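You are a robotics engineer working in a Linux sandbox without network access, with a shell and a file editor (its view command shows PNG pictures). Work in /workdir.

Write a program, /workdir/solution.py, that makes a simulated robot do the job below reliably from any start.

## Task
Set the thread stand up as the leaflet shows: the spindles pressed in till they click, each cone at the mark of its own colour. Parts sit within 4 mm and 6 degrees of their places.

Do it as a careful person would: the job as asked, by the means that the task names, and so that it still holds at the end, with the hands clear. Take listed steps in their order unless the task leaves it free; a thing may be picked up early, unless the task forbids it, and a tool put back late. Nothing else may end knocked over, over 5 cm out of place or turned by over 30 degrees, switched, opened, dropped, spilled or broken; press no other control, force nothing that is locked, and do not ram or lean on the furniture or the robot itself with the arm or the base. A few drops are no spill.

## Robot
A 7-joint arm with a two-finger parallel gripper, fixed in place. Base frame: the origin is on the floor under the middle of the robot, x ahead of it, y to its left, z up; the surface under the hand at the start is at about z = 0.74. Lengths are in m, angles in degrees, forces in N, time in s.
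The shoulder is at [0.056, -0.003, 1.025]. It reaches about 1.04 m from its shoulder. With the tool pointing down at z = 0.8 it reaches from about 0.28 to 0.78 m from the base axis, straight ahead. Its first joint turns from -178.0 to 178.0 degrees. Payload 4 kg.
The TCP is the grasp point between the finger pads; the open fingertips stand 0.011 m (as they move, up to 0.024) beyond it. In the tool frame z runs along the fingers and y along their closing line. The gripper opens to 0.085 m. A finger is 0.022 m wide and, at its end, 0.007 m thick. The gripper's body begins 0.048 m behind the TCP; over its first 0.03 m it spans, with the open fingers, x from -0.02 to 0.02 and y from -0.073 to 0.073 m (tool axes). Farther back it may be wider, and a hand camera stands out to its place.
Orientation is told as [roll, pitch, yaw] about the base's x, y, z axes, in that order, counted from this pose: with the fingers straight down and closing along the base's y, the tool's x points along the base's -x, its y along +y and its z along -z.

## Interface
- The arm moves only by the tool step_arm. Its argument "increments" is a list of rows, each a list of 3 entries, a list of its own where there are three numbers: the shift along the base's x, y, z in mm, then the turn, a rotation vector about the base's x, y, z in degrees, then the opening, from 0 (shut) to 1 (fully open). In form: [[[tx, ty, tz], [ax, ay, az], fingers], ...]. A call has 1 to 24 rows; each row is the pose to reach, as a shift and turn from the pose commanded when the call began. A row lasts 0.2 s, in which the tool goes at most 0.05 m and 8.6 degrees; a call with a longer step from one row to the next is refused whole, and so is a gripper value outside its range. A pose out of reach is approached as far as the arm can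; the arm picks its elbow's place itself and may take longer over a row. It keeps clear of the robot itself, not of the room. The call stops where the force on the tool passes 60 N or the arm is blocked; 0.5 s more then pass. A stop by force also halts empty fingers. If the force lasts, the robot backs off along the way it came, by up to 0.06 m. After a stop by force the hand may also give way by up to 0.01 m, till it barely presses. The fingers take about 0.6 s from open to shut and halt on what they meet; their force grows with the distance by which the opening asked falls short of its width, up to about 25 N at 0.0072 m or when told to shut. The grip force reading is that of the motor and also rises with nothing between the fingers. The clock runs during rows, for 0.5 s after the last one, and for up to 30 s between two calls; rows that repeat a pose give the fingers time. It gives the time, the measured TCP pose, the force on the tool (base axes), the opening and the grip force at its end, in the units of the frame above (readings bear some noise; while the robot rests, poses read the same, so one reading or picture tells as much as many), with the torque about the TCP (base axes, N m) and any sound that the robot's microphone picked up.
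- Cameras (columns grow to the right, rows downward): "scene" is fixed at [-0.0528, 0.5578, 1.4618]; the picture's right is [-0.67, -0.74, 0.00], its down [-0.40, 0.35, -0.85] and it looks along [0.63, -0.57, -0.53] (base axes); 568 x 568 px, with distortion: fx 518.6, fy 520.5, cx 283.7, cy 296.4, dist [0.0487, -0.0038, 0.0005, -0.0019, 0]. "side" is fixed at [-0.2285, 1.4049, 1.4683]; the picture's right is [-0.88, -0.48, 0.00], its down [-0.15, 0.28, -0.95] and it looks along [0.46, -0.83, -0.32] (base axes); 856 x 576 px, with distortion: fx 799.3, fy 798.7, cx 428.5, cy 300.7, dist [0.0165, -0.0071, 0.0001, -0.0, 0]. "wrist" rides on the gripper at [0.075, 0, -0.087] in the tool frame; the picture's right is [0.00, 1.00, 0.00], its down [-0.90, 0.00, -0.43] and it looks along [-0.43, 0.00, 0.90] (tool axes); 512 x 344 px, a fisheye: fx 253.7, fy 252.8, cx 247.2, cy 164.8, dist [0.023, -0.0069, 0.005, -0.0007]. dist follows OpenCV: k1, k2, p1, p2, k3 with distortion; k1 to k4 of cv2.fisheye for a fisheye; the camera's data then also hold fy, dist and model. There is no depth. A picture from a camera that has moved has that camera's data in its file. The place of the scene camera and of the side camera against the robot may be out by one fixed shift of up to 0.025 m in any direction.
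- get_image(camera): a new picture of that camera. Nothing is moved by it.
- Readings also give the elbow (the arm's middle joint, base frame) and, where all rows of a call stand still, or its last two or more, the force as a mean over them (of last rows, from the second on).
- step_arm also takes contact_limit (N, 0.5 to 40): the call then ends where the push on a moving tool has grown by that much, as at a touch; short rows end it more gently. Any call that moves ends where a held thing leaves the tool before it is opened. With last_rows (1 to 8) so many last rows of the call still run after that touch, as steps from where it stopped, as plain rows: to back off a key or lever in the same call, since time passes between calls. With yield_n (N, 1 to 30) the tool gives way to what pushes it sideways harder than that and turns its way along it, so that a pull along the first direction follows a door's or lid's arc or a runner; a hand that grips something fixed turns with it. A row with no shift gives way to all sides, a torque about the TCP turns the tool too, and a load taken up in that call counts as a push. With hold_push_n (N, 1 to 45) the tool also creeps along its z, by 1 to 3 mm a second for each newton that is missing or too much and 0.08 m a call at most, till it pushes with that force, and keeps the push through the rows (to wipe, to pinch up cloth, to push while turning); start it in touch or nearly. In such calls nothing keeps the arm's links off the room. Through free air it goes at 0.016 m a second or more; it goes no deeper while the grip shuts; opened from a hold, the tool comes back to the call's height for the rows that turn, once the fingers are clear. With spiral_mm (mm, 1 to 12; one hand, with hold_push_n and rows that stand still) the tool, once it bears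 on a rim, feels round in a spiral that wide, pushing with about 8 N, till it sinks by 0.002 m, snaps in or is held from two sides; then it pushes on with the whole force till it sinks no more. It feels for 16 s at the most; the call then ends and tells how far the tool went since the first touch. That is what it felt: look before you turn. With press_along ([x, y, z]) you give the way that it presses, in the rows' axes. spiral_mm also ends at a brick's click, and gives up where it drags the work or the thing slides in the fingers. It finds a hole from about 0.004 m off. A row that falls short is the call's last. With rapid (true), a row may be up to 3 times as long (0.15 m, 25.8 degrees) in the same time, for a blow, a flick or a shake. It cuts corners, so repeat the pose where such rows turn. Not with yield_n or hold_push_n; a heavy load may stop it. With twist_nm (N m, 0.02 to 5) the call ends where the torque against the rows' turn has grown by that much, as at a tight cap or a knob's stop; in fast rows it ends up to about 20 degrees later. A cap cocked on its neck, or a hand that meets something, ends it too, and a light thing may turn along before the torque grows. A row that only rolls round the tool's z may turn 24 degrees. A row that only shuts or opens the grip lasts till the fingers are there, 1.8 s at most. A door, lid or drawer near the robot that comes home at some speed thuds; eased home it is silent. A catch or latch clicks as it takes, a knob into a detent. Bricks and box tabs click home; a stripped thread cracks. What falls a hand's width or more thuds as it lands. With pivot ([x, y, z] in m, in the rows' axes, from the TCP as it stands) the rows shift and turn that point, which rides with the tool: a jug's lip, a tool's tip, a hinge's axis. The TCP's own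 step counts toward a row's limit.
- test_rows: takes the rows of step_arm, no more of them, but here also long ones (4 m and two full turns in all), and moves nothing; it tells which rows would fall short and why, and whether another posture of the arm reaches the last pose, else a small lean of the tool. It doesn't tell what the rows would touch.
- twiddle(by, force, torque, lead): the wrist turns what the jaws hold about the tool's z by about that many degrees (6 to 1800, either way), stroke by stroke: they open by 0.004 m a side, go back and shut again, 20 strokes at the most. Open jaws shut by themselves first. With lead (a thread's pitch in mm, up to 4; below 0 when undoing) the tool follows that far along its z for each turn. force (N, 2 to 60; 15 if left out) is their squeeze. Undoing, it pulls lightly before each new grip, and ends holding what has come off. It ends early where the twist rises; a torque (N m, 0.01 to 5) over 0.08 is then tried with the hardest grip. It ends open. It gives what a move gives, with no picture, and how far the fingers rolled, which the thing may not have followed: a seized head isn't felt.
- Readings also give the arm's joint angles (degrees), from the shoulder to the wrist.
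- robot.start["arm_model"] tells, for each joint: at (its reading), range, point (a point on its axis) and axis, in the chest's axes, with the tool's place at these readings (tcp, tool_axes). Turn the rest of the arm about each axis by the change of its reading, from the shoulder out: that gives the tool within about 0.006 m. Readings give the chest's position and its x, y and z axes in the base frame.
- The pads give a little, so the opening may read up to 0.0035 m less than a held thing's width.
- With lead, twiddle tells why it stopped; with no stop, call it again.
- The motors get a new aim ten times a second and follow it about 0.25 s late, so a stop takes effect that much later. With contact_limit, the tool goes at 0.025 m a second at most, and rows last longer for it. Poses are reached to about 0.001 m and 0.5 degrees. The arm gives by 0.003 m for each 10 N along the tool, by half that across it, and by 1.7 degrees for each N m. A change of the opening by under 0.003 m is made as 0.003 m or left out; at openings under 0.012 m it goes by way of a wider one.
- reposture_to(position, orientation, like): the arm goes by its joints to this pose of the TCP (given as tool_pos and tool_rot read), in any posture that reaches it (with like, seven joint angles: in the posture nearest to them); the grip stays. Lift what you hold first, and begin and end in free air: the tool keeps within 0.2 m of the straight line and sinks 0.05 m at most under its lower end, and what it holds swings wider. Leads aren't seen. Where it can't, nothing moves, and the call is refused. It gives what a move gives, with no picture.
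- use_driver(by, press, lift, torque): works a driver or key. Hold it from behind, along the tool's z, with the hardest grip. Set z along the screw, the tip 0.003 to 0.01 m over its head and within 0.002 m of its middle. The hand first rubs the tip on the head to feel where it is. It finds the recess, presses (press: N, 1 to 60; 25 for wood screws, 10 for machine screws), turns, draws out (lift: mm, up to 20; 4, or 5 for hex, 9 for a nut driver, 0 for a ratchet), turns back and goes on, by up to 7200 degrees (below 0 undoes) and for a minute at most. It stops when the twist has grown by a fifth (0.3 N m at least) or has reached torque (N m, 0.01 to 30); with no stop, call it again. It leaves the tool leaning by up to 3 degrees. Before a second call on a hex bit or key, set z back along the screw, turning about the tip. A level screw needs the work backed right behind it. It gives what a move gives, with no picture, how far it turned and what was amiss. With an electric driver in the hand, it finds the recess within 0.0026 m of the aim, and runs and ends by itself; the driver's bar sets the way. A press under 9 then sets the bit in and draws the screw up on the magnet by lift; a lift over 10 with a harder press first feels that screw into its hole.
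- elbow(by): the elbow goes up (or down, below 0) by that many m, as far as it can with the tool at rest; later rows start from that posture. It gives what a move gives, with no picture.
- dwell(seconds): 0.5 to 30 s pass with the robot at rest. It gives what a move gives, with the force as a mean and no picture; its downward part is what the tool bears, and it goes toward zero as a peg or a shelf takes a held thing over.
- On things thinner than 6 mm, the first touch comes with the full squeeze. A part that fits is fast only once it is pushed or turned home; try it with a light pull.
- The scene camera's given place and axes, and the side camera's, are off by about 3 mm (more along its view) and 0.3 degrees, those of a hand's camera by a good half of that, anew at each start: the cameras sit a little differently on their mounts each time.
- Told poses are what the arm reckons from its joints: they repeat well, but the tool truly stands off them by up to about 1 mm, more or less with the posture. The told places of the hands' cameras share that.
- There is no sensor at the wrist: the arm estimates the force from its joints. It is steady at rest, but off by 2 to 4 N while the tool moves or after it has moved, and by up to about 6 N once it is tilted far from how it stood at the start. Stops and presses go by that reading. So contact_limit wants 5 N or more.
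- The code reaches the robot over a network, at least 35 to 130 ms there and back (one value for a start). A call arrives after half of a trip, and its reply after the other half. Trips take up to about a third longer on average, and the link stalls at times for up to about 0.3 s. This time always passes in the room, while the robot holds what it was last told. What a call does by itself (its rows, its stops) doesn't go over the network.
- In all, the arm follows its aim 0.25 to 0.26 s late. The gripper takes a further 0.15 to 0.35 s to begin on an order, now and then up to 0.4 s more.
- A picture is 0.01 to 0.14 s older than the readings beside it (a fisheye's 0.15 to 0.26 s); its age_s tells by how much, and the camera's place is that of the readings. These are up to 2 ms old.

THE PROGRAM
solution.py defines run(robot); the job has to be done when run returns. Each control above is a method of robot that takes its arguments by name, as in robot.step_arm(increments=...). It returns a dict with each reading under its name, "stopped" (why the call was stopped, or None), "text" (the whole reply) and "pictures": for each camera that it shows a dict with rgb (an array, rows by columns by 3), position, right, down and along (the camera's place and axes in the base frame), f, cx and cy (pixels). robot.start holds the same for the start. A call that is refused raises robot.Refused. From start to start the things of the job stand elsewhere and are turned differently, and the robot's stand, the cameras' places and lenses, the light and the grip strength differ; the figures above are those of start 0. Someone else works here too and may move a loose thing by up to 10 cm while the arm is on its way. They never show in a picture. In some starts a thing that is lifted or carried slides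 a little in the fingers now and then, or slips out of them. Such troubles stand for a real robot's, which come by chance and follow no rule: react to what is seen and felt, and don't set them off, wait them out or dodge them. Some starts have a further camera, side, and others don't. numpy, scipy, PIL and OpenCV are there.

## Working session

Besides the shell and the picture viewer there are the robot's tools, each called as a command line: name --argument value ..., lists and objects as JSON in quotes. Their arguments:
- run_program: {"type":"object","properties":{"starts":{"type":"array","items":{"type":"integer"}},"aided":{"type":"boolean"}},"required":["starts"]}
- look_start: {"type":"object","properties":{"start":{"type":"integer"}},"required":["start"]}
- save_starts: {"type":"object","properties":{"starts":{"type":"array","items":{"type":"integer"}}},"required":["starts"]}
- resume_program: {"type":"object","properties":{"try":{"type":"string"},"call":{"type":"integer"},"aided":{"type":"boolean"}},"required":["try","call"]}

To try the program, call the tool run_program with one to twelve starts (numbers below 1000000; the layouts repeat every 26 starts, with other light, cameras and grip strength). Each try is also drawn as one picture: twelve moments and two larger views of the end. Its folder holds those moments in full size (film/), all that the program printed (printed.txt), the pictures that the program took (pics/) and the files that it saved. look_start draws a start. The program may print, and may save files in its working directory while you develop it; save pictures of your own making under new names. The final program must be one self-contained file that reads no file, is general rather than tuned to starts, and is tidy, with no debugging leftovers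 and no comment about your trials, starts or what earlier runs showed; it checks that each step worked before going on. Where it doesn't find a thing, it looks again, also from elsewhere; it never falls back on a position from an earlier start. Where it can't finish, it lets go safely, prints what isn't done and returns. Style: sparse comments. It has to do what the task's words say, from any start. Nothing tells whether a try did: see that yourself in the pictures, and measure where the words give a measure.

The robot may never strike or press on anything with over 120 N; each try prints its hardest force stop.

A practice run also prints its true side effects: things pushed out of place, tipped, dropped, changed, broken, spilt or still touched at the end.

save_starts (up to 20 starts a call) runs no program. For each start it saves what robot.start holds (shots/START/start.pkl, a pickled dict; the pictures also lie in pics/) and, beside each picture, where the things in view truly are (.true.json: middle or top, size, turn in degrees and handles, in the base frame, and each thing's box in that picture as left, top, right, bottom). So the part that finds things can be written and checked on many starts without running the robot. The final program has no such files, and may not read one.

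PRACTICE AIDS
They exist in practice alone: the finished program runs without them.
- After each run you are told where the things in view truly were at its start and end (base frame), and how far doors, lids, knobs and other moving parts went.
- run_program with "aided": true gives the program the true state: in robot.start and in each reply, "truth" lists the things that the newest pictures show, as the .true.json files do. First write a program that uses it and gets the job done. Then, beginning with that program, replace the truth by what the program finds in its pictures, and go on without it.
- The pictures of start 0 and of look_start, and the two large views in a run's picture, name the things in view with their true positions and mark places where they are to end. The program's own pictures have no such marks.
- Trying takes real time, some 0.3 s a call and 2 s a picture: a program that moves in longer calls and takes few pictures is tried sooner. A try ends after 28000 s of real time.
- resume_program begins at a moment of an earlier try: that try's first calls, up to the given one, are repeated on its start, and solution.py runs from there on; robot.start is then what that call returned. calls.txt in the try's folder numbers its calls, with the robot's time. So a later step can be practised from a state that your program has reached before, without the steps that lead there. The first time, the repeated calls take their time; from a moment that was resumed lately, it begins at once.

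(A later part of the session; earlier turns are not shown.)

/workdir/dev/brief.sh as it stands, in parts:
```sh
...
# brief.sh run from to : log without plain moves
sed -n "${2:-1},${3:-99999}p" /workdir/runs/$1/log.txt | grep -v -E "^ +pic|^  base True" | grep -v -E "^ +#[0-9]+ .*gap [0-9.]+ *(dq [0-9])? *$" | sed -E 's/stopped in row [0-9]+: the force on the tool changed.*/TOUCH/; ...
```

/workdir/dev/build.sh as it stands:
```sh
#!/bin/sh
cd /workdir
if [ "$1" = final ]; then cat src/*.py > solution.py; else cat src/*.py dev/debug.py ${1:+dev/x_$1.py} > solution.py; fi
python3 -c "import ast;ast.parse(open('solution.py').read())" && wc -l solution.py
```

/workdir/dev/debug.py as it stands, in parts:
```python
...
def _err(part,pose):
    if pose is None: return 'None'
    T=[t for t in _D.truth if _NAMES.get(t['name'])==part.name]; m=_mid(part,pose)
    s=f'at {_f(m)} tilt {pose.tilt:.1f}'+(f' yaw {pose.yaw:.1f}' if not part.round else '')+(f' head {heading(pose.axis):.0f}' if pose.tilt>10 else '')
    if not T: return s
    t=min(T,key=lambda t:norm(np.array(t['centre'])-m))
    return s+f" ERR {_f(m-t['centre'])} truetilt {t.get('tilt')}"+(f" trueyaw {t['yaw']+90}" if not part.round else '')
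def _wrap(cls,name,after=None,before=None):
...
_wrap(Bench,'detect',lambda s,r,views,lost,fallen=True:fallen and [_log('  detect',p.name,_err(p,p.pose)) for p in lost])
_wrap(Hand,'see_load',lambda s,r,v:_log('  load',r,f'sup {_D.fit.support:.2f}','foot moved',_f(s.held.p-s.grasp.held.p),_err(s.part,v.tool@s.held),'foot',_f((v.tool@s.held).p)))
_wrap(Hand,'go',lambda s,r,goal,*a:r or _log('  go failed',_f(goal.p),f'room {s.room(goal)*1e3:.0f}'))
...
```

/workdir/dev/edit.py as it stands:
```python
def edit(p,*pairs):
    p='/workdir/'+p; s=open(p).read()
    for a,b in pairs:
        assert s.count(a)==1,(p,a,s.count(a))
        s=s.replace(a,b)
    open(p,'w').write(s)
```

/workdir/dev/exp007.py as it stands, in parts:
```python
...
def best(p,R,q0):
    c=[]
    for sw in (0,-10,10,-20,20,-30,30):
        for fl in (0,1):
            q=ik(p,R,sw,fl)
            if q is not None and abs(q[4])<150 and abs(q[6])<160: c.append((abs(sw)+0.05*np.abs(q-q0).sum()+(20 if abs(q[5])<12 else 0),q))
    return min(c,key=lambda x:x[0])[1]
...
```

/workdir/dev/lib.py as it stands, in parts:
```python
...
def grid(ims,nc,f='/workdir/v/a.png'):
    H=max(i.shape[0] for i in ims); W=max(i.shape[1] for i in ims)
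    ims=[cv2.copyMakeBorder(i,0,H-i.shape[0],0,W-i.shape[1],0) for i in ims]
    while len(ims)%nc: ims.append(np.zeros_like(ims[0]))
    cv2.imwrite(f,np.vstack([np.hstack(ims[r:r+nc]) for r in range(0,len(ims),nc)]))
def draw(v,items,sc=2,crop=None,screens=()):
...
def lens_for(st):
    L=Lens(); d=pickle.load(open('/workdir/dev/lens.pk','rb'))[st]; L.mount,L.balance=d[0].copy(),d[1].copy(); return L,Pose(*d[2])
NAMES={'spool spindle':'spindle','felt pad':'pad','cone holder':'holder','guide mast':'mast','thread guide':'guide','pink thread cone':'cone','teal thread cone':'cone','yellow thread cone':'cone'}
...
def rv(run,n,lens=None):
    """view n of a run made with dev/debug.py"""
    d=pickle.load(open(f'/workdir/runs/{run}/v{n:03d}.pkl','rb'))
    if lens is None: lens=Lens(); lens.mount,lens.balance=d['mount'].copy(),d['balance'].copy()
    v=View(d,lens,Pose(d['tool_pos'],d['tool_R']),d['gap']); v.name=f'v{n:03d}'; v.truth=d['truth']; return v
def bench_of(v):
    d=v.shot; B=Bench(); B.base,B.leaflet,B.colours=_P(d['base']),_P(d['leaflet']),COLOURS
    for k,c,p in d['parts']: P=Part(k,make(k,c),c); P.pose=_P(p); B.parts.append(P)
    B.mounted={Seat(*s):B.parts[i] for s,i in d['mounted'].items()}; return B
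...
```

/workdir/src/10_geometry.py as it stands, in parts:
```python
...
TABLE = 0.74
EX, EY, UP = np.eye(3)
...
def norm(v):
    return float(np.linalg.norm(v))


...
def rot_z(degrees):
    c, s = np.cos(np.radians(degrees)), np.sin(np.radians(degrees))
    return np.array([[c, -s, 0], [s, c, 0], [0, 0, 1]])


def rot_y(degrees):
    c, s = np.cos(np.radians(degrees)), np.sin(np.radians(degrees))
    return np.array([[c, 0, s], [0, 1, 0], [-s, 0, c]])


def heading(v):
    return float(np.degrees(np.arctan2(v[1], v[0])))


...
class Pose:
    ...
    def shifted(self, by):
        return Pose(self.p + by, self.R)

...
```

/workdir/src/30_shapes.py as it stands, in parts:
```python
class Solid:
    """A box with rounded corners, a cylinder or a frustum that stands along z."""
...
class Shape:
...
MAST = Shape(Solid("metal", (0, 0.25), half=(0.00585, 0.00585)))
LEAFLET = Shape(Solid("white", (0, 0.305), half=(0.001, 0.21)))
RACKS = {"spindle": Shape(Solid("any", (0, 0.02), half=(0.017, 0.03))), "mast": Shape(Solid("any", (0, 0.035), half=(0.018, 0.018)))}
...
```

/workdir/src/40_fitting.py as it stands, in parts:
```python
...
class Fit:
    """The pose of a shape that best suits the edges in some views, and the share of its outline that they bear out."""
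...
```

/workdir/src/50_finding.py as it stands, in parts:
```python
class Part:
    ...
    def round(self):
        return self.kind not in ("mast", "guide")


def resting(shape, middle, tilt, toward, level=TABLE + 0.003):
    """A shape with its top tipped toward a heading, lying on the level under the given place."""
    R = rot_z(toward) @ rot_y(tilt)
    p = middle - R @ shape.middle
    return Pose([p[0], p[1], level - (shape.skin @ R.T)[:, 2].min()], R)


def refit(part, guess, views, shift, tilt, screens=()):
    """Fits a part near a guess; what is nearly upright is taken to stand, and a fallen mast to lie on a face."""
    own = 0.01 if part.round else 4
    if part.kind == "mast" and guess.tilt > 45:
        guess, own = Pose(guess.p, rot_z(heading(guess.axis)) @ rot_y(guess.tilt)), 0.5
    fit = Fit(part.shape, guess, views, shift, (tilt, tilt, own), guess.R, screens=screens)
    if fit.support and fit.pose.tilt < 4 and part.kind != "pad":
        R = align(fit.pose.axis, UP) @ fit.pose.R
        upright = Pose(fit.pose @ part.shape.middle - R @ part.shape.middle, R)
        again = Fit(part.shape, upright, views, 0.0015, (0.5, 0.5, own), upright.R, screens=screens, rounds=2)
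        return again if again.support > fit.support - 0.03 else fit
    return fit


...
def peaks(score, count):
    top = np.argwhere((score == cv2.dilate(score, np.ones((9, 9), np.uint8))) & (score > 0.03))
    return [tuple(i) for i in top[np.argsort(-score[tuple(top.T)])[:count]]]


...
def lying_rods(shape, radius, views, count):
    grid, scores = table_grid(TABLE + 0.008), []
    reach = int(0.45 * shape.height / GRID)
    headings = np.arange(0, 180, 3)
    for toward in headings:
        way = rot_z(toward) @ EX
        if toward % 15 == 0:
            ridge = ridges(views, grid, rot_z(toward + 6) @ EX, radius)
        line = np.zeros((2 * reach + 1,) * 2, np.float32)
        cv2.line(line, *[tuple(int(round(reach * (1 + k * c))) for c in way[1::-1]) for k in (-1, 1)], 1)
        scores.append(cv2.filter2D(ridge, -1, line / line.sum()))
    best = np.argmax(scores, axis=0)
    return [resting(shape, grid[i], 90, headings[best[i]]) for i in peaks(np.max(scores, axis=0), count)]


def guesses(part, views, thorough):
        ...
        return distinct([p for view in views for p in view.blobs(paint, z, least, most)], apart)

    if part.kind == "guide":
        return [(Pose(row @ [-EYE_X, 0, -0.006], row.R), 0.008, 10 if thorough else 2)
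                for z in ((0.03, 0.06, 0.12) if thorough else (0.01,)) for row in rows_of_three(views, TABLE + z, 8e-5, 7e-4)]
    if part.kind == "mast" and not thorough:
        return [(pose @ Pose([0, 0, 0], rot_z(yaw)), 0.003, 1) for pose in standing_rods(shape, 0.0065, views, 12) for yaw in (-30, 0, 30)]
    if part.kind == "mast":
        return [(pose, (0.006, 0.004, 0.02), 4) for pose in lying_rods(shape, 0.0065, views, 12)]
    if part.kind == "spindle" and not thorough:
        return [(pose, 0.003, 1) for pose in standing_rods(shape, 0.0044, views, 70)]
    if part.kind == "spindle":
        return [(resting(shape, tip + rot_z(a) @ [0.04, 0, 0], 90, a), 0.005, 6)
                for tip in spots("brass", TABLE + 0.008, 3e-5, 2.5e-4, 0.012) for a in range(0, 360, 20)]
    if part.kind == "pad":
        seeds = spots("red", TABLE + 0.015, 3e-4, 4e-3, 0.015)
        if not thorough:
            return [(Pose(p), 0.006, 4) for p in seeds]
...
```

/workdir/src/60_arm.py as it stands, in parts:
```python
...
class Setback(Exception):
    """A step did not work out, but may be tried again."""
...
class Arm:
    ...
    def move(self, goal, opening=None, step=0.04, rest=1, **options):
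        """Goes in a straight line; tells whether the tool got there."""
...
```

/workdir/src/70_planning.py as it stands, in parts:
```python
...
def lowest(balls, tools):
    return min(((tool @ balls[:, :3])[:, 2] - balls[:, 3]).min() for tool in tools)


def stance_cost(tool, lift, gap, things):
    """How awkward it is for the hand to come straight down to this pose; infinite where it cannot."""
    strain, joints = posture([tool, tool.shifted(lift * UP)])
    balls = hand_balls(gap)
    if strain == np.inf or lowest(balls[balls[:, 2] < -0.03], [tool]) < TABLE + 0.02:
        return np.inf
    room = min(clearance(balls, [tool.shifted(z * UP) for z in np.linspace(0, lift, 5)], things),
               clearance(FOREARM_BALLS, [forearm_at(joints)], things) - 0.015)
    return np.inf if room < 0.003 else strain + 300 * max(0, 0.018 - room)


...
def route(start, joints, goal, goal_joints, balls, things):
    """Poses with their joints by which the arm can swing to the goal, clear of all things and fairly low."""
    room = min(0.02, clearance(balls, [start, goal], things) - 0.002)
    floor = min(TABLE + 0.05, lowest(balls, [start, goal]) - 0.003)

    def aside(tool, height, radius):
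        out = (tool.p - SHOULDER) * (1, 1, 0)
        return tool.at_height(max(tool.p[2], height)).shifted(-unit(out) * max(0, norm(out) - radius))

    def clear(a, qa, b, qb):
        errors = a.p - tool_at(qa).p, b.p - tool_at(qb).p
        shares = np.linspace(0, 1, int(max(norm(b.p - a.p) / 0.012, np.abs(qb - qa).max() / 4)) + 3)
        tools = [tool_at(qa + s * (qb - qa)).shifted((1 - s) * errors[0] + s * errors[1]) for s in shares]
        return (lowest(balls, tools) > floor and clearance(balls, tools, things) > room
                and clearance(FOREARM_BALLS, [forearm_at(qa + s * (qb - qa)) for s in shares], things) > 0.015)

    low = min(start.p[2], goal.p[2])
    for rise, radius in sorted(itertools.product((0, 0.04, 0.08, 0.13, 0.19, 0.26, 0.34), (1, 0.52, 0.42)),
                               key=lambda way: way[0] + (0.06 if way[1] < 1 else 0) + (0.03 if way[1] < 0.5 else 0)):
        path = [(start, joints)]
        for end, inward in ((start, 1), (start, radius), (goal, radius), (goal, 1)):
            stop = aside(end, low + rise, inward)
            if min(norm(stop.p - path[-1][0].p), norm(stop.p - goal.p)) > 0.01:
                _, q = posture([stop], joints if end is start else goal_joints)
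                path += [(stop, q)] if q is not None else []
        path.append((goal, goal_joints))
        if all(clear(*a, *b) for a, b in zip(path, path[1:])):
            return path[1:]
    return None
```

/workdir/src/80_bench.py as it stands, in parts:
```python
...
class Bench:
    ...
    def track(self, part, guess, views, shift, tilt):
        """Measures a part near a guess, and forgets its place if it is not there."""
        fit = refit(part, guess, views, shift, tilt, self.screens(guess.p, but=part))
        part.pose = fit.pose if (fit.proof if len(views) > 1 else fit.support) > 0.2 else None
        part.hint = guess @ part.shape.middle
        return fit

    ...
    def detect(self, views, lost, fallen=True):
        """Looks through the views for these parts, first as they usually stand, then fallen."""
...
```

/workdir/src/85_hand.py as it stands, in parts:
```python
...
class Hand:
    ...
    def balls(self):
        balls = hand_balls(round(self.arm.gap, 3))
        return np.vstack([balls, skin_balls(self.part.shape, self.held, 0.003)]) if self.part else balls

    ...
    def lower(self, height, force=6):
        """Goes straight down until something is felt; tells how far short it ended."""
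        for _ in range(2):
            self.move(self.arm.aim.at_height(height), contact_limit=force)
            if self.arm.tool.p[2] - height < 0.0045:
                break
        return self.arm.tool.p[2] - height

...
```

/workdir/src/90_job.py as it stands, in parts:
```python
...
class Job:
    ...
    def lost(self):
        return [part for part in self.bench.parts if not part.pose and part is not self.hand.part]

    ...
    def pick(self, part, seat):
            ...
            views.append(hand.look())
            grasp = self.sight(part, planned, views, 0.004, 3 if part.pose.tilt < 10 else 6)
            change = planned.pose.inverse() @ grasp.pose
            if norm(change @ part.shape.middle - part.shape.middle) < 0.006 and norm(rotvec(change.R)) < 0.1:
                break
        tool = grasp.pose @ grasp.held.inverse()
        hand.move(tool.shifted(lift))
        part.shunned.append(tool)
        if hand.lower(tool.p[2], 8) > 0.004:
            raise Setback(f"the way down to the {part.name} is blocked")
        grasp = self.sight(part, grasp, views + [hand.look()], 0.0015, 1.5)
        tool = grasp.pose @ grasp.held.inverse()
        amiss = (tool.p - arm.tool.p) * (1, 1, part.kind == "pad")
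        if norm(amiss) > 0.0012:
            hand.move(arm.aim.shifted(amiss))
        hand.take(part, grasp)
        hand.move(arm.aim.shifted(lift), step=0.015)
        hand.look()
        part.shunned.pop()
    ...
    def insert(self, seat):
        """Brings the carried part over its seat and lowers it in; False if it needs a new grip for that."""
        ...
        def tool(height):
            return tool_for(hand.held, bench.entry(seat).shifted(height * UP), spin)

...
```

```bash
cd /workdir && cat > /tmp/e3.py <<'E'
import sys; sys.path.insert(0,'/workdir/dev')
from edit import edit
edit('src/50_finding.py',('''        return [(pose, (0.006, 0.004, 0.02), 4) for pose in lying_rods(shape, 0.0065, views, 12)]
''','''        return [(resting(shape, middle, tilt, toward), (0.006, 0.004, 0.02), 4)
                for middle, toward in lying_rods(shape, 0.0065, views, 10) for tilt in (90, 82, 98)]
'''),('''    return [resting(shape, grid[i], 90, headings[best[i]]) for i in peaks(np.max(scores, axis=0), count)]''',
'''    return [(grid[i], headings[best[i]]) for i in peaks(np.max(scores, axis=0), count)]'''))
E
python3 /tmp/e3.py; cd dev; cat > t34.py <<'E'
from lib import *
def err(p,v):
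    t=[t for t in v.truth if t['name']=='guide mast'][0]; return (p.middle-t['centre'])*1e3,round(p.pose.tilt,1),t['tilt'],round(float(np.degrees(np.arcsin(p.pose.R[2,1]))),1)
V=[rv('013_start1',n) for n in (18,19,20)]
B=bench_of(V[0]); lost=[p for p in B.parts if not p.pose]; t0=time.time(); B.detect(V,lost); p=lost[0]; print(err(p,V[0]),time.time()-t0)
ims=[]
for ns in ((21,22),(23,24),(25,26),(27,28),(29,30),(29,30,31)):
    V=[rv('013_start1',n) for n in ns]; keep=p.pose; f=B.track(p,p.pose,V,.004,6); print(ns,err(p,V[-1]),f.by_view)
    if ns in((25,26),): ims+=[draw(v,[(MAST,p.pose)],2,(500,688)) for v in V]
    p.pose=keep
p.pose=resting(MAST,np.array([.475,-.15,.746]),90,70,TABLE)
for ns in ((38,39),(40,41),(42,43),(42,43,44)):
    V=[rv('013_start1',n) for n in ns]; keep=p.pose; f=B.track(p,p.pose,V,.004,6); print(ns,err(p,V[-1]),f.by_view)
    if ns==(40,41): ims+=[draw(v,[(MAST,p.pose)],2,(400,688)) for v in V[:1]]
    p.pose=keep
grid(ims,3)
E
python3 t34.py
```

```text
(array([  8.31,   0.62, -17.79]), 88.4, 80, -0.2) 6.448768854141235
(21, 22) (array([ 0.86,  1.74, -2.43]), 82.1, 80, -0.8) [0.73 0.54]
(23, 24) (array([ 2.97, -5.21, -9.89]), 80.5, 80, -1.7) [0.56 0.46]
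(25, 26) (array([ 1.13, -0.17, -7.94]), 84.7, 80, 0.6) [0.76 0.39]
(27, 28) (array([ 3.44, -0.29, -9.27]), 83.4, 80, -0.8) [0.63 0.62]
(29, 30) (array([ 1.49, -0.01, -5.3 ]), 82.0, 80, -0.3) [0.65 0.77]
(29, 30, 31) (array([ 1.27,  0.66, -4.19]), 82.2, 80, -0.2) [0.64 0.69 0.72]
(38, 39) (array([ 0.29,  0.17, -0.57]), 90.6, 90, -0.6) [0.59 0.37]
(40, 41) (array([ 0.46,  1.71, -5.16]), 89.3, 90, -1.9) [0.32 0.81]
(42, 43) (array([ 0.15,  0.08, -1.22]), 90.0, 90, -1.6) [0.6  0.73]
(42, 43, 44) (array([ 0.01,  0.25, -1.03]), 90.1, 90, -0.5) [0.57 0.77 0.55]
```

View /workdir/v/a.png

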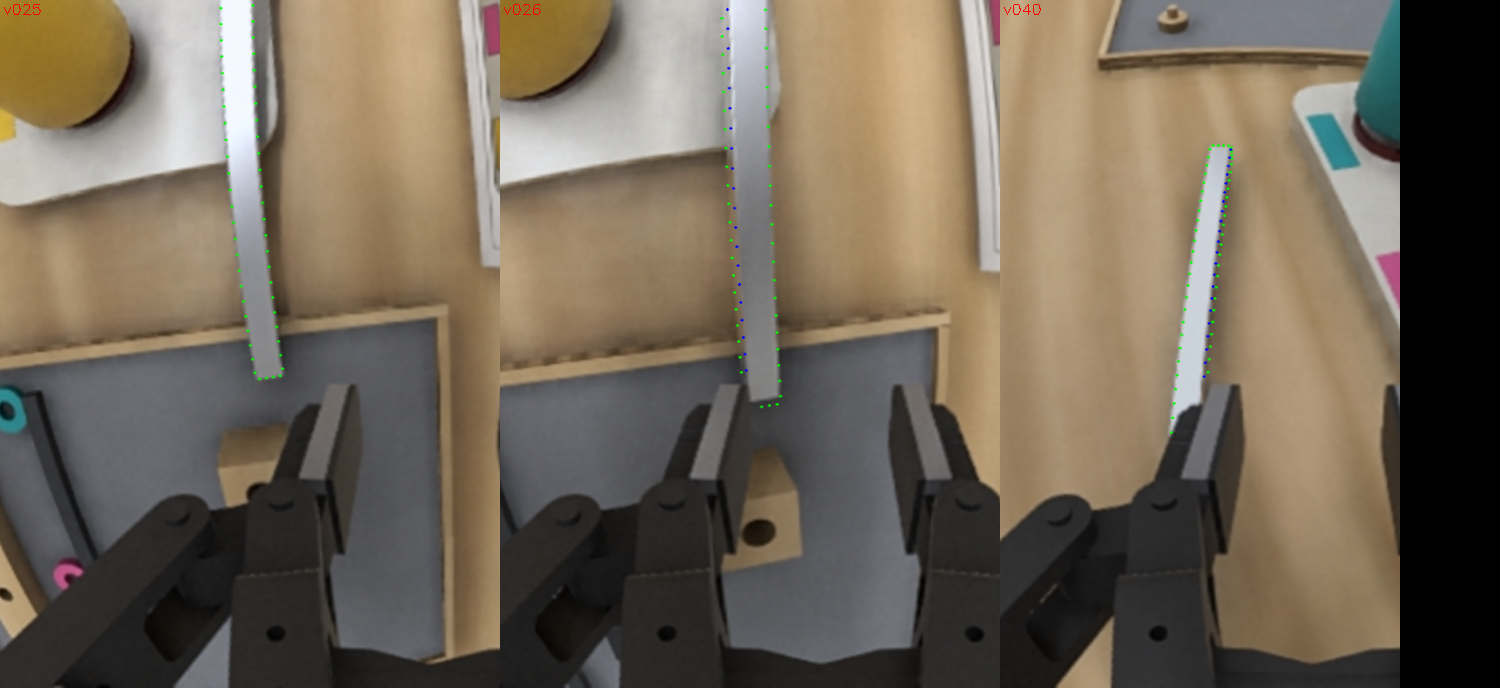

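```bash
cd /workdir && cat > /tmp/e4.py <<'E'
import sys; sys.path.insert(0,'/workdir/dev')
from edit import edit
edit('src/50_finding.py',('''        guess, own = Pose(guess.p, rot_z(heading(guess.axis)) @ rot_y(guess.tilt)), 0.5
''','''        guess = Pose(guess.p, rot_z(heading(guess.axis)) @ rot_y(guess.tilt))
        return Fit(MAST_FACE, guess, views, shift, (tilt, tilt, 0.5), guess.R, screens=screens, rounds=4)
'''))
edit('src/30_shapes.py',('''LEAFLET = ''','''# the sides of a lying mast mirror the table, so only its upper face shows well
MAST_FACE = Shape(Solid("metal", (0, 0.25), half=(0.0002, 0.00585), at=(-0.0056, 0)))
LEAFLET = '''))
E
python3 /tmp/e4.py; cd dev; python3 t34.py
```

```text
(array([ 1.18,  0.43, -3.72]), 80.0, 80, -0.5) 6.462653636932373
(21, 22) (array([ 0.69,  1.63, -1.23]), 81.5, 80, 0.4) [0.72 0.69]
(23, 24) (array([ 1.54, -2.76, -5.18]), 80.5, 80, -0.0) [0.74 0.74]
(25, 26) (array([ 1.14, -0.68, -6.13]), 83.5, 80, 0.2) [0.72 0.69]
(27, 28) (array([ 1.55, -0.09, -4.25]), 81.6, 80, 0.3) [0.78 0.79]
(29, 30) (array([ 1.34, -0.17, -4.19]), 81.5, 80, 0.2) [0.78 0.76]
(29, 30, 31) (array([ 1.15,  0.54, -3.29]), 81.7, 80, 0.2) [0.76 0.68 0.73]
(38, 39) (array([-0.08, -0.83, -0.32]), 89.7, 90, 0.7) [0.82 0.72]
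(40, 41) (array([-0.43,  0.28, -4.  ]), 89.0, 90, 0.0) [0.75 0.79]
(42, 43) (array([-0.18, -0.29, -0.45]), 89.7, 90, 0.4) [0.77 0.69]
(42, 43, 44) (array([-0.08,  0.16, -0.69]), 90.0, 90, 0.5) [0.69 0.74 0.51]
```

```bash
cd /workdir && cat > /tmp/e5.py <<'E'
import sys; sys.path.insert(0,'/workdir/dev')
from edit import edit
edit('src/70_planning.py',('''def stance_cost(''','''def farthest(balls, tools):
    return max((np.linalg.norm((tool @ balls[:, :3])[:, :2], axis=1) + balls[:, 3]).max() for tool in tools)


def stance_cost('''),('''    floor = min(TABLE + 0.05, lowest(balls, [start, goal]) - 0.003)
''','''    floor = min(TABLE + 0.05, lowest(balls, [start, goal]) - 0.003)
    bound = max(0.92, farthest(balls, [start, goal]) + 0.01)
'''),('''        return (lowest(balls, tools) > floor and clearance''','''        return (lowest(balls, tools) > floor and farthest(balls, tools) < bound and clearance'''),
('clear of all things and fairly low','clear of all things, over the table and fairly low'))
edit('src/80_bench.py',('''        part.pose = fit.pose if (fit.proof if len(views) > 1 else fit.support) > 0.2 else None
''','''        sunk = max(0, TABLE - (fit.pose @ part.shape.skin)[:, 2].min())
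        part.pose = fit.pose.shifted(sunk * UP) if (fit.proof if len(views) > 1 else fit.support) > 0.2 else None
'''))
edit('src/90_job.py',('''        if hand.lower(tool.p[2], 8) > 0.004:
            raise Setback(f"the way down to the {part.name} is blocked")
''','''        if hand.lower(tool.p[2], 8) > (0.009 if part.pose.tilt > 45 else 0.004):
            raise Setback(f"the way down to the {part.name} is blocked")
        if arm.stopped and part.pose.tilt > 45:
            hand.move(arm.aim.shifted(0.002 * UP))
'''))
E
python3 /tmp/e5.py; dev/build.sh
```

```text
1704 solution.py
```

run_program --starts '[32,34,40,12,17,18,7,10]' --aided true

```text
start 32: the program ran to its end; ended at 667 s after 436 calls; force stops 0; side effects: none; picture: runs/014_start32/film.png
truly, at the start (base frame, m): guide mast middle [0.671, -0.371, 0.871], turned -79.0 degrees; thread guide middle [0.596, -0.446, 0.758], turned -79.0 degrees; felt pad middle [0.547, 0.319, 0.758], turned -102.0 degrees; cone holder middle [0.656, 0.266, 0.768], turned -7.0 degrees; teal thread cone middle [0.716, 0.203, 0.801], turned -102.0 degrees; felt pad middle [0.53, 0.241, 0.758], turned -102.0 degrees; cone holder middle [0.618, 0.222, 0.768], turned -102.0 degrees; pink thread cone middle [0.711, 0.142, 0.8], turned -157.0 degrees; felt pad middle [0.514, 0.163, 0.758], turned -102.0 degrees; cone holder middle [0.494, -0.031, 0.762], turned -146.0 degrees; yellow thread cone middle [0.733, 0.28, 0.8], turned -102.0 degrees; spool spindle middle [0.512, -0.391, 0.793], turned -79.0 degrees; spool spindle middle [0.525, -0.46, 0.793], turned -79.0 degrees; spool spindle middle [0.538, -0.529, 0.793], turned -79.0 degrees
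truly, at the end (base frame, m): guide mast middle [0.671, -0.1, 0.885], turned -90.0 degrees; thread guide middle [0.64, -0.1, 1.003], turned -90.0 degrees; felt pad middle [0.614, -0.001, 0.763], turned -143.0 degrees; cone holder middle [0.614, -0.001, 0.788], turned 13.0 degrees; teal thread cone middle [0.613, -0.001, 0.82], turned -112.0 degrees; felt pad middle [0.614, -0.1, 0.763], turned -142.0 degrees; cone holder middle [0.613, -0.101, 0.788], turned -141.0 degrees; pink thread cone middle [0.614, -0.1, 0.82], turned 155.0 degrees; felt pad middle [0.615, -0.2, 0.763], turned -163.0 degrees; cone holder middle [0.614, -0.201, 0.788], turned 177.0 degrees; yellow thread cone middle [0.614, -0.2, 0.82], turned -142.0 degrees; spool spindle middle [0.614, 0.0, 0.793], turned -39.0 degrees; spool spindle middle [0.614, -0.1, 0.793], turned -50.0 degrees; spool spindle middle [0.614, -0.2, 0.793], turned -45.0 degrees; thread stand base middle [0.628, -0.1, 0.763], turned -90.0 degrees
The thread stand is set up.
t 666.7 pics 147 cpu 122 {'spiral': 1, 'press': 1}

start 34: the program ran to its end; ended at 669 s after 446 calls; force stops 0; side effects: none; picture: runs/014_start34/film.png
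truly, at the start (base frame, m): guide mast middle [0.645, -0.431, 0.871], turned -79.0 degrees; thread guide middle [0.57, -0.507, 0.758], turned -79.0 degrees; felt pad middle [0.528, 0.25, 0.758], turned -90.0 degrees; cone holder middle [0.632, 0.224, 0.768], turned -23.0 degrees; teal thread cone middle [0.718, 0.17, 0.8], turned -90.0 degrees; felt pad middle [0.528, 0.17, 0.758], turned -90.0 degrees; cone holder middle [0.642, 0.341, 0.762], turned 45.0 degrees; pink thread cone middle [0.718, 0.09, 0.8], turned -90.0 degrees; felt pad middle [0.528, 0.091, 0.758], turned -88.0 degrees; cone holder middle [0.538, 0.057, 0.773], turned 11.0 degrees; yellow thread cone middle [0.718, 0.25, 0.8], turned -90.0 degrees; spool spindle middle [0.486, -0.452, 0.793], turned -79.0 degrees; spool spindle middle [0.5, -0.52, 0.793], turned -79.0 degrees; spool spindle middle [0.513, -0.589, 0.793], turned -79.0 degrees; thread stand base middle [0.628, -0.15, 0.763], turned -90.0 degrees
truly, at the end (base frame, m): guide mast middle [0.671, -0.15, 0.885], turned -90.0 degrees; thread guide middle [0.64, -0.15, 1.003], turned -90.0 degrees; felt pad middle [0.614, -0.05, 0.763], turned -140.0 degrees; cone holder middle [0.614, -0.151, 0.788], turned -62.0 degrees; teal thread cone middle [0.614, -0.05, 0.82], turned -110.0 degrees; felt pad middle [0.614, -0.15, 0.763], turned -131.0 degrees; cone holder middle [0.614, -0.05, 0.788], turned -1.0 degrees; pink thread cone middle [0.614, -0.151, 0.82], turned -110.0 degrees; felt pad middle [0.614, -0.25, 0.763], turned 171.0 degrees; cone holder middle [0.614, -0.25, 0.788], turned -36.0 degrees; yellow thread cone middle [0.614, -0.25, 0.82], turned -140.0 degrees; spool spindle middle [0.614, -0.05, 0.793], turned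 -40.0 degrees; spool spindle middle [0.614, -0.15, 0.793], turned -49.0 degrees; spool spindle middle [0.614, -0.25, 0.793], turned -51.0 degrees; thread stand base middle [0.628, -0.15, 0.763], turned -90.0 degrees
Trying again: the pad slipped from the fingers.
Trying again: the mast is not where it was seen.
The thread stand is set up.
t 668.9 pics 152 cpu 110 {'press': 2, 'search': 2}

start 40: the program ran to its end; ended at 786 s after 486 calls; force stops 0; side effects: none; picture: runs/014_start40/film.png
truly, at the start (base frame, m): guide mast middle [0.675, -0.28, 0.871], turned -82.0 degrees; thread guide middle [0.596, -0.352, 0.758], turned -82.0 degrees; felt pad middle [0.547, 0.419, 0.758], turned -101.0 degrees; cone holder middle [0.63, 0.501, 0.762], turned 28.0 degrees; teal thread cone middle [0.716, 0.302, 0.8], turned -102.0 degrees; felt pad middle [0.53, 0.341, 0.758], turned -102.0 degrees; cone holder middle [0.643, 0.339, 0.768], turned 32.0 degrees; pink thread cone middle [0.753, 0.103, 0.762], turned -34.0 degrees; felt pad middle [0.514, 0.263, 0.758], turned -102.0 degrees; cone holder middle [0.504, 0.063, 0.762], turned -75.0 degrees; yellow thread cone middle [0.733, 0.38, 0.8], turned -102.0 degrees; spool spindle middle [0.515, -0.293, 0.793], turned -82.0 degrees; spool spindle middle [0.525, -0.362, 0.793], turned -82.0 degrees; spool spindle middle [0.536, -0.432, 0.793], turned -82.0 degrees; cone tray middle [0.633, 0.32, 0.752], turned -102.0 degrees; thread stand base middle [0.628, 0.0, 0.763], turned -90.0 degrees
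truly, at the end (base frame, m): guide mast middle [0.671, 0.0, 0.885], turned 0.0 degrees; thread guide middle [0.64, 0.0, 1.003], turned -90.0 degrees; felt pad middle [0.614, 0.1, 0.763], turned -121.0 degrees; cone holder middle [0.615, 0.0, 0.788], turned -20.0 degrees; teal thread cone middle [0.614, 0.1, 0.82], turned -112.0 degrees; felt pad middle [0.614, 0.0, 0.763], turned -132.0 degrees; cone holder middle [0.614, -0.101, 0.788], turned 20.0 degrees; pink thread cone middle [0.614, 0.0, 0.82], turned 165.0 degrees; felt pad middle [0.613, -0.1, 0.763], turned -154.0 degrees; cone holder middle [0.614, 0.1, 0.788], turned -77.0 degrees; yellow thread cone middle [0.614, -0.1, 0.82], turned -142.0 degrees; spool spindle middle [0.614, 0.1, 0.793], turned -32.0 degrees; spool spindle middle [0.614, 0.0, 0.793], turned -44.0 degrees; spool spindle middle [0.614, -0.1, 0.793], turned -51.0 degrees; thread stand base middle [0.628, 0.0, 0.763], turned -90.0 degrees
Trying again: the holder is not where it was seen.
Trying again: the guide is not where it was seen.
The thread stand is set up.
t 786.1 pics 161 cpu 164 {'search': 4, 'press': 1, 'spiral': 1}

start 12: the program ran to its end; ended at 700 s after 438 calls; force stops 0; side effects: none; picture: runs/014_start12/film.png
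truly, at the start (base frame, m): guide mast middle [0.68, -0.347, 0.871], turned -78.0 degrees; thread guide middle [0.606, -0.424, 0.758], turned -78.0 degrees; felt pad middle [0.547, 0.32, 0.758], turned -102.0 degrees; cone holder middle [0.654, 0.273, 0.768], turned -26.0 degrees; teal thread cone middle [0.613, 0.163, 0.8], turned 71.0 degrees; felt pad middle [0.53, 0.242, 0.758], turned -102.0 degrees; cone holder middle [0.606, 0.437, 0.762], turned 155.0 degrees; pink thread cone middle [0.699, 0.124, 0.8], turned -102.0 degrees; felt pad middle [0.513, 0.163, 0.758], turned -102.0 degrees; cone holder middle [0.515, 0.076, 0.762], turned -161.0 degrees; yellow thread cone middle [0.714, 0.242, 0.769], turned 100.0 degrees; spool spindle middle [0.521, -0.37, 0.793], turned -78.0 degrees; spool spindle middle [0.536, -0.439, 0.793], turned -78.0 degrees; spool spindle middle [0.55, -0.507, 0.793], turned -78.0 degrees; thread stand base middle [0.628, -0.1, 0.763], turned -90.0 degrees
truly, at the end (base frame, m): guide mast middle [0.671, -0.1, 0.885], turned -90.0 degrees; thread guide middle [0.64, -0.1, 1.003], turned -90.0 degrees; felt pad middle [0.614, -0.001, 0.763], turned -135.0 degrees; cone holder middle [0.614, -0.099, 0.788], turned -135.0 degrees; teal thread cone middle [0.614, 0.001, 0.82], turned 51.0 degrees; felt pad middle [0.614, -0.1, 0.763], turned -142.0 degrees; cone holder middle [0.614, 0.001, 0.788], turned 116.0 degrees; pink thread cone middle [0.614, -0.1, 0.82], turned -122.0 degrees; felt pad middle [0.613, -0.2, 0.763], turned -163.0 degrees; cone holder middle [0.615, -0.2, 0.788], turned 148.0 degrees; yellow thread cone middle [0.616, -0.199, 0.82], turned -98.0 degrees; spool spindle middle [0.614, 0.0, 0.793],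 turned -39.0 degrees; spool spindle middle [0.614, -0.1, 0.793], turned -48.0 degrees; spool spindle middle [0.614, -0.2, 0.793], turned -48.0 degrees; thread stand base middle [0.628, -0.1, 0.763], turned -90.0 degrees
Trying again: the pad slipped from the fingers.
The thread stand is set up.
t 699.8 pics 139 cpu 124 {'press': 2, 'spiral': 2, 'search': 1}

start 17: the program ran to its end; ended at 873 s after 564 calls; force stops 0; side effects: none; picture: runs/014_start17/film.png
truly, at the start (base frame, m): guide mast middle [0.659, -0.372, 0.871], turned -86.0 degrees; thread guide middle [0.575, -0.437, 0.758], turned -86.0 degrees; felt pad middle [0.547, 0.319, 0.758], turned -102.0 degrees; cone holder middle [0.66, 0.256, 0.768], turned -88.0 degrees; teal thread cone middle [0.688, 0.173, 0.8], turned 175.0 degrees; felt pad middle [0.53, 0.241, 0.758], turned -102.0 degrees; cone holder middle [0.701, 0.353, 0.762], turned 141.0 degrees; pink thread cone middle [0.745, 0.153, 0.769], turned -32.0 degrees; felt pad middle [0.514, 0.163, 0.758], turned -102.0 degrees; cone holder middle [0.481, 0.086, 0.762], turned 108.0 degrees; yellow thread cone middle [0.733, 0.28, 0.8], turned -102.0 degrees; spool spindle middle [0.499, -0.372, 0.793], turned -86.0 degrees; spool spindle middle [0.503, -0.441, 0.793], turned -86.0 degrees; spool spindle middle [0.507, -0.511, 0.793], turned -86.0 degrees; thread stand base middle [0.628, -0.1, 0.763], turned -90.0 degrees
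truly, at the end (base frame, m): guide mast middle [0.671, -0.1, 0.885], turned -90.0 degrees; thread guide middle [0.64, -0.1, 1.003], turned -90.0 degrees; felt pad middle [0.614, 0.0, 0.763], turned -132.0 degrees; cone holder middle [0.614, 0.0, 0.788], turned -107.0 degrees; teal thread cone middle [0.615, 0.0, 0.82], turned 155.0 degrees; felt pad middle [0.615, -0.1, 0.763], turned -142.0 degrees; cone holder middle [0.615, -0.1, 0.788], turned 159.0 degrees; pink thread cone middle [0.615, -0.101, 0.82], turned 129.0 degrees; felt pad middle [0.615, -0.2, 0.763], turned -156.0 degrees; cone holder middle [0.615, -0.2, 0.788], turned 58.0 degrees; yellow thread cone middle [0.614, -0.2, 0.82], turned -142.0 degrees; spool spindle middle [0.614, 0.0, 0.793], turned -47.0 degrees; spool spindle middle [0.614, -0.1, 0.793], turned -58.0 degrees; spool spindle middle [0.614, -0.2, 0.793], turned -57.0 degrees; thread stand base middle [0.628, -0.1, 0.763], turned -90.0 degrees
Trying again: the holder slipped from the fingers.
Trying again: the pink cone cannot be gripped where it is.
Trying again: the pink cone slipped from the fingers.
Trying again: the pink cone slipped from the fingers.
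The thread stand is set up.
t 872.5 pics 182 cpu 138 {'press': 2, 'search': 4, 'park': 1, 'spiral': 2}

start 18: the program ran to its end; ended at 823 s after 525 calls; force stops 0; side effects: none; picture: runs/014_start18/film.png
truly, at the start (base frame, m): guide mast middle [0.666, -0.415, 0.871], turned -77.0 degrees; thread guide middle [0.593, -0.493, 0.758], turned -77.0 degrees; felt pad middle [0.547, 0.27, 0.758], turned -102.0 degrees; cone holder middle [0.571, 0.369, 0.762], turned 135.0 degrees; teal thread cone middle [0.717, 0.152, 0.8], turned -100.0 degrees; felt pad middle [0.53, 0.191, 0.758], turned -102.0 degrees; cone holder middle [0.677, 0.334, 0.762], turned 31.0 degrees; pink thread cone middle [0.741, 0.1, 0.769], turned 152.0 degrees; felt pad middle [0.514, 0.113, 0.758], turned -102.0 degrees; cone holder middle [0.368, 0.076, 0.762], turned 140.0 degrees; yellow thread cone middle [0.733, 0.23, 0.8], turned -102.0 degrees; spool spindle middle [0.508, -0.441, 0.793], turned -77.0 degrees; spool spindle middle [0.523, -0.509, 0.793], turned -77.0 degrees; spool spindle middle [0.539, -0.578, 0.793], turned -77.0 degrees; thread stand base middle [0.628, -0.15, 0.763], turned -90.0 degrees; cone tray middle [0.633, 0.17, 0.752], turned -102.0 degrees
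truly, at the end (base frame, m): guide mast middle [0.671, -0.15, 0.885], turned -90.0 degrees; thread guide middle [0.64, -0.151, 1.003], turned -90.0 degrees; felt pad middle [0.614, -0.05, 0.763], turned -142.0 degrees; cone holder middle [0.614, -0.05, 0.788], turned 95.0 degrees; teal thread cone middle [0.614, -0.051, 0.82], turned -110.0 degrees; felt pad middle [0.614, -0.15, 0.763], turned -152.0 degrees; cone holder middle [0.615, -0.151, 0.788], turned -8.0 degrees; pink thread cone middle [0.613, -0.151, 0.82], turned 112.0 degrees; felt pad middle [0.614, -0.251, 0.763], turned -162.0 degrees; cone holder middle [0.614, -0.251, 0.788], turned 60.0 degrees; yellow thread cone middle [0.614, -0.25, 0.82], turned -142.0 degrees; spool spindle middle [0.614, -0.05, 0.793], turned -37.0 degrees; spool spindle middle [0.614, -0.15, 0.793], turned -47.0 degrees; spool spindle middle [0.614, -0.25, 0.793], turned -47.0 degrees; thread stand base middle [0.628, -0.15, 0.763], turned -90.0 degrees
Trying again: the pink cone cannot be gripped where it is.
Trying again: the mast is not where it was seen.
The thread stand is set up.
t 822.6 pics 181 cpu 189 {'search': 3, 'press': 1, 'spiral': 1}

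start 7: the program ran to its end; ended at 719 s after 481 calls; force stops 0; side effects: none; picture: runs/014_start7/film.png
truly, at the start (base frame, m): guide mast middle [0.661, -0.356, 0.871], turned -81.0 degrees; thread guide middle [0.583, -0.429, 0.758], turned -81.0 degrees; felt pad middle [0.547, 0.319, 0.758], turned -102.0 degrees; cone holder middle [0.627, 0.274, 0.768], turned -66.0 degrees; teal thread cone middle [0.716, 0.202, 0.8], turned -102.0 degrees; felt pad middle [0.53, 0.241, 0.758], turned -102.0 degrees; cone holder middle [0.611, 0.395, 0.762], turned 92.0 degrees; pink thread cone middle [0.614, 0.125, 0.8], turned 6.0 degrees; felt pad middle [0.514, 0.163, 0.758], turned -102.0 degrees; cone holder middle [0.495, 0.01, 0.762], turned 44.0 degrees; yellow thread cone middle [0.733, 0.28, 0.8], turned -102.0 degrees; spool spindle middle [0.501, -0.371, 0.793], turned -81.0 degrees; spool spindle middle [0.512, -0.44, 0.793], turned -81.0 degrees; spool spindle middle [0.522, -0.509, 0.793], turned -81.0 degrees; thread stand base middle [0.628, -0.1, 0.763], turned -90.0 degrees
truly, at the end (base frame, m): guide mast middle [0.671, -0.1, 0.885], turned -90.0 degrees; thread guide middle [0.64, -0.1, 1.003], turned -90.0 degrees; felt pad middle [0.614, 0.0, 0.763], turned -114.0 degrees; cone holder middle [0.614, -0.1, 0.788], turned -105.0 degrees; teal thread cone middle [0.613, 0.0, 0.82], turned -112.0 degrees; felt pad middle [0.613, -0.1, 0.763], turned -160.0 degrees; cone holder middle [0.614, 0.0, 0.788], turned 53.0 degrees; pink thread cone middle [0.614, -0.1, 0.82], turned -23.0 degrees; felt pad middle [0.614, -0.2, 0.763], turned -152.0 degrees; cone holder middle [0.614, -0.201, 0.788], turned -5.0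 degrees; yellow thread cone middle [0.614, -0.2, 0.82], turned -142.0 degrees; spool spindle middle [0.614, 0.0, 0.793], turned -42.0 degrees; spool spindle middle [0.614, -0.1, 0.793], turned -51.0 degrees; spool spindle middle [0.614, -0.2, 0.793], turned -50.0 degrees; thread stand base middle [0.628, -0.1, 0.763], turned -90.0 degrees
Trying again: the pad slipped from the fingers.
Trying again: the pad slipped from the fingers.
Trying again: the mast is not where it was seen.
The thread stand is set up.
t 718.5 pics 163 cpu 137 {'press': 1, 'search': 3}

start 10: the program ran to its end; ended at 701 s after 449 calls; force stops 0; side effects: none; picture: runs/014_start10/film.png
truly, at the start (base frame, m): guide mast middle [0.645, -0.365, 0.871], turned -77.0 degrees; thread guide middle [0.573, -0.443, 0.758], turned -77.0 degrees; felt pad middle [0.547, 0.32, 0.758], turned -102.0 degrees; cone holder middle [0.61, 0.434, 0.762], turned 83.0 degrees; teal thread cone middle [0.716, 0.202, 0.8], turned -102.0 degrees; felt pad middle [0.53, 0.241, 0.758], turned -102.0 degrees; cone holder middle [0.676, 0.27, 0.768], turned 136.0 degrees; pink thread cone middle [0.699, 0.124, 0.8], turned -102.0 degrees; felt pad middle [0.514, 0.163, 0.758], turned -102.0 degrees; cone holder middle [0.475, -0.038, 0.762], turned -96.0 degrees; yellow thread cone middle [0.733, 0.28, 0.8], turned -102.0 degrees; spool spindle middle [0.487, -0.392, 0.793], turned -77.0 degrees; spool spindle middle [0.503, -0.46, 0.793], turned -77.0 degrees; spool spindle middle [0.519, -0.528, 0.793], turned -77.0 degrees; thread stand base middle [0.628, -0.1, 0.763], turned -90.0 degrees; cone tray middle [0.633, 0.22, 0.752], turned -102.0 degrees
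truly, at the end (base frame, m): guide mast middle [0.671, -0.1, 0.885], turned -90.0 degrees; thread guide middle [0.64, -0.1, 1.003], turned -90.0 degrees; felt pad middle [0.614, 0.0, 0.763], turned -145.0 degrees; cone holder middle [0.614, -0.101, 0.788], turned 31.0 degrees; teal thread cone middle [0.614, 0.001, 0.82], turned -112.0 degrees; felt pad middle [0.614, -0.1, 0.763], turned -142.0 degrees; cone holder middle [0.615, -0.2, 0.788], turned 138.0 degrees; pink thread cone middle [0.614, -0.099, 0.82], turned -132.0 degrees; felt pad middle [0.614, -0.2, 0.763], turned -161.0 degrees; cone holder middle [0.615, 0.0, 0.788], turned -126.0 degrees; yellow thread cone middle [0.614, -0.2, 0.82], turned -152.0 degrees; spool spindle middle [0.614, 0.0, 0.793], turned -37.0 degrees; spool spindle middle [0.614, -0.1, 0.793], turned -37.0 degrees; spool spindle middle [0.614, -0.2, 0.793], turned -47.0 degrees; thread stand base middle [0.628, -0.1, 0.763], turned -90.0 degrees
Trying again: the holder is not where it was seen.
The thread stand is set up.
t 700.5 pics 146 cpu 105 {'press': 1, 'spiral': 2, 'search': 1}
```

```bash
cd /workdir
for r in 34 12 7; do echo "#### $r"; grep -v -E "^ +pic|^  base True" runs/014_start$r/log.txt | grep -B9 -A0 "SETBACK the pad" | sed -E 's/stopped in row [0-9]+: the force on the tool changed.*/TOUCH/; s/\{.contact_limit.: ([0-9]+)\}/cl\1/; s/^ +/ /; s/truetilt/tt/; s/foot moved/fm/; s/ len [0-9,]+//; s/foot [-0-9.,]+$//' | cut -c1-140; done
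```

```text
#### 34
 #179 t312 step 610.2,-150.6,852.0 r 0,-21,10 F 0,-2,-2 gap 47.2    
 load True sup 0.48 fm 0.3,0.3,0.3 at 615.2,-149.4,839.3 tilt 9.0 ERR 0.2,-0.4,0.3 tt 10 
 #181 t313 step 609.7,-151.1,849.8 r 0,-21,10 F 1,-1,-1 gap 47.2    
 load True sup 0.49 fm 0.0,0.0,0.0 at 614.1,-149.7,837.6 tilt 10.7 head 18 ERR 0.1,0.3,0.6 tt 11 
 #183 t315 step 609.1,-151.5,847.1 r 0,-21,10 F 1,-1,-1 gap 46.8    
 load True sup 0.67 fm 0.2,-0.2,0.3 at 613.3,-150.3,834.7 tilt 7.8 ERR -0.7,-0.3,0.7 tt 7 
 #185 t316 step 607.7,-151.8,842.1 r 0,-21,10 F 0,-1,-1 gap 46.8    
 load False sup 0.01 fm 0.2,-0.2,0.3 at 611.9,-150.6,829.7 tilt 7.8 ERR -2.1,-0.6,66.7 tt 0 
 #187 t318 step 607.8,-151.8,842.1 r 0,-21,10 F 0,-1,-1 gap 66.8    
!! SETBACK the pad slipped from the fingers call 187
#### 12
 #208 t365 step 544.6,315.9,771.3 r 0,-20,60 F 0,0,-0 gap 54.7    
 #209 t367 step 544.7,315.8,771.7 r 0,-20,60 F 0,0,0 gap 47.6    
 #210 t368 step 545.2,315.6,821.4 r 0,-20,60 F 0,0,1 gap 47.2    
 load True sup 0.70 fm -0.1,-0.4,0.5 at 548.1,319.9,807.4 tilt 0.3 ERR 0.1,-0.1,-0.6 tt 0 
 #212 t370 step 544.5,316.1,901.5 r 0,-20,60 F 1,-0,1 gap 47.2    
 #213 t373 repo 609.7,-2.1,901.2 r 0,-20,30 F 1,-0,1 gap 46.3   the held thing left the tool; the commanded pose is now the measured o dq 1
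 #214 t374 step 609.8,-2.0,901.5 r 0,-20,30 F 1,-1,1 gap 46.3    
 load False sup 0.01 fm -0.1,-0.4,0.5 at 614.4,0.3,887.5 tilt 0.3 ERR 0.4,1.3,124.5 tt 0 
 #216 t376 step 609.8,-2.0,901.4 r 0,-20,30 F 1,-0,1 gap 66.4    
!! SETBACK the pad slipped from the fingers call 216
#### 7
 track pad proof 0.49 by 0.47,0.52 at 530.7,241.0,758.9 tilt 0.7 ERR 0.7,0.0,0.9 tt 0 
 #152 t269 step 528.3,237.1,822.8 r 0,-19,60 F 0,-1,-1 gap 65.6    
 #153 t272 step 528.5,237.0,771.7 r 0,-19,60 F -0,1,-0 gap 65.6 cl8   
 track pad proof 0.53 by 0.49,0.50,0.68 at 531.0,241.1,758.6 tilt 0.1 ERR 1.0,0.1,0.6 tt 0 
 #155 t273 step 528.4,237.2,771.8 r 0,-19,60 F -0,-0,-1 gap 54.7    
 #156 t276 step 528.5,237.1,772.1 r 0,-19,60 F -1,2,-2 gap 45.2   stopped in row 2: the held thing left the tool; the commanded pose is  
 #157 t277 step 528.6,237.0,822.5 r 0,-19,60 F -0,0,-1 gap 47.9    
 load False sup 0.02 fm 0.0,0.0,0.0 at 531.0,241.1,809.0 tilt 0.8 ERR 1.0,0.1,51.0 tt 0 
 #159 t279 step 528.5,236.6,822.1 r 0,-19,60 F 0,1,-1 gap 66.0    
!! SETBACK the pad slipped from the fingers call 159
--
 #173 t303 step 545.3,314.8,821.9 r 0,-20,60 F -1,-0,-2 gap 66.0    
 #174 t305 step 545.2,315.2,771.4 r 0,-20,60 F -1,1,0 gap 66.0 cl8   
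 track pad proof 0.55 by 0.52,0.53,0.63 at 547.6,319.0,759.0 tilt 0.5 ERR 0.6,0.0,1.0 tt 0 
 #176 t307 step 545.2,315.3,771.6 r 0,-20,60 F -1,1,0 gap 54.7    
 #177 t309 step 546.0,315.6,771.6 r -0,-20,60 F 1,1,-0 gap 54.4   stopped in row 2: the held thing left the tool; the commanded pose is  
 #178 t310 step 545.7,315.7,821.0 r -0,-20,60 F -1,1,-2 gap 46.7   stopped in row 5: the held thing left the tool; the commanded pose is  
 #179 t311 step 545.8,315.7,821.0 r -0,-20,60 F -0,1,-2 gap 46.7    
 load False sup 0.04 fm 0.0,0.0,0.0 at 547.7,319.0,808.4 tilt 0.2 ERR 0.7,-0.0,50.4 tt 0 
 #181 t313 step 545.8,315.7,821.1 r -0,-20,60 F -1,1,-2 gap 65.6    
!! SETBACK the pad slipped from the fingers call 181
```

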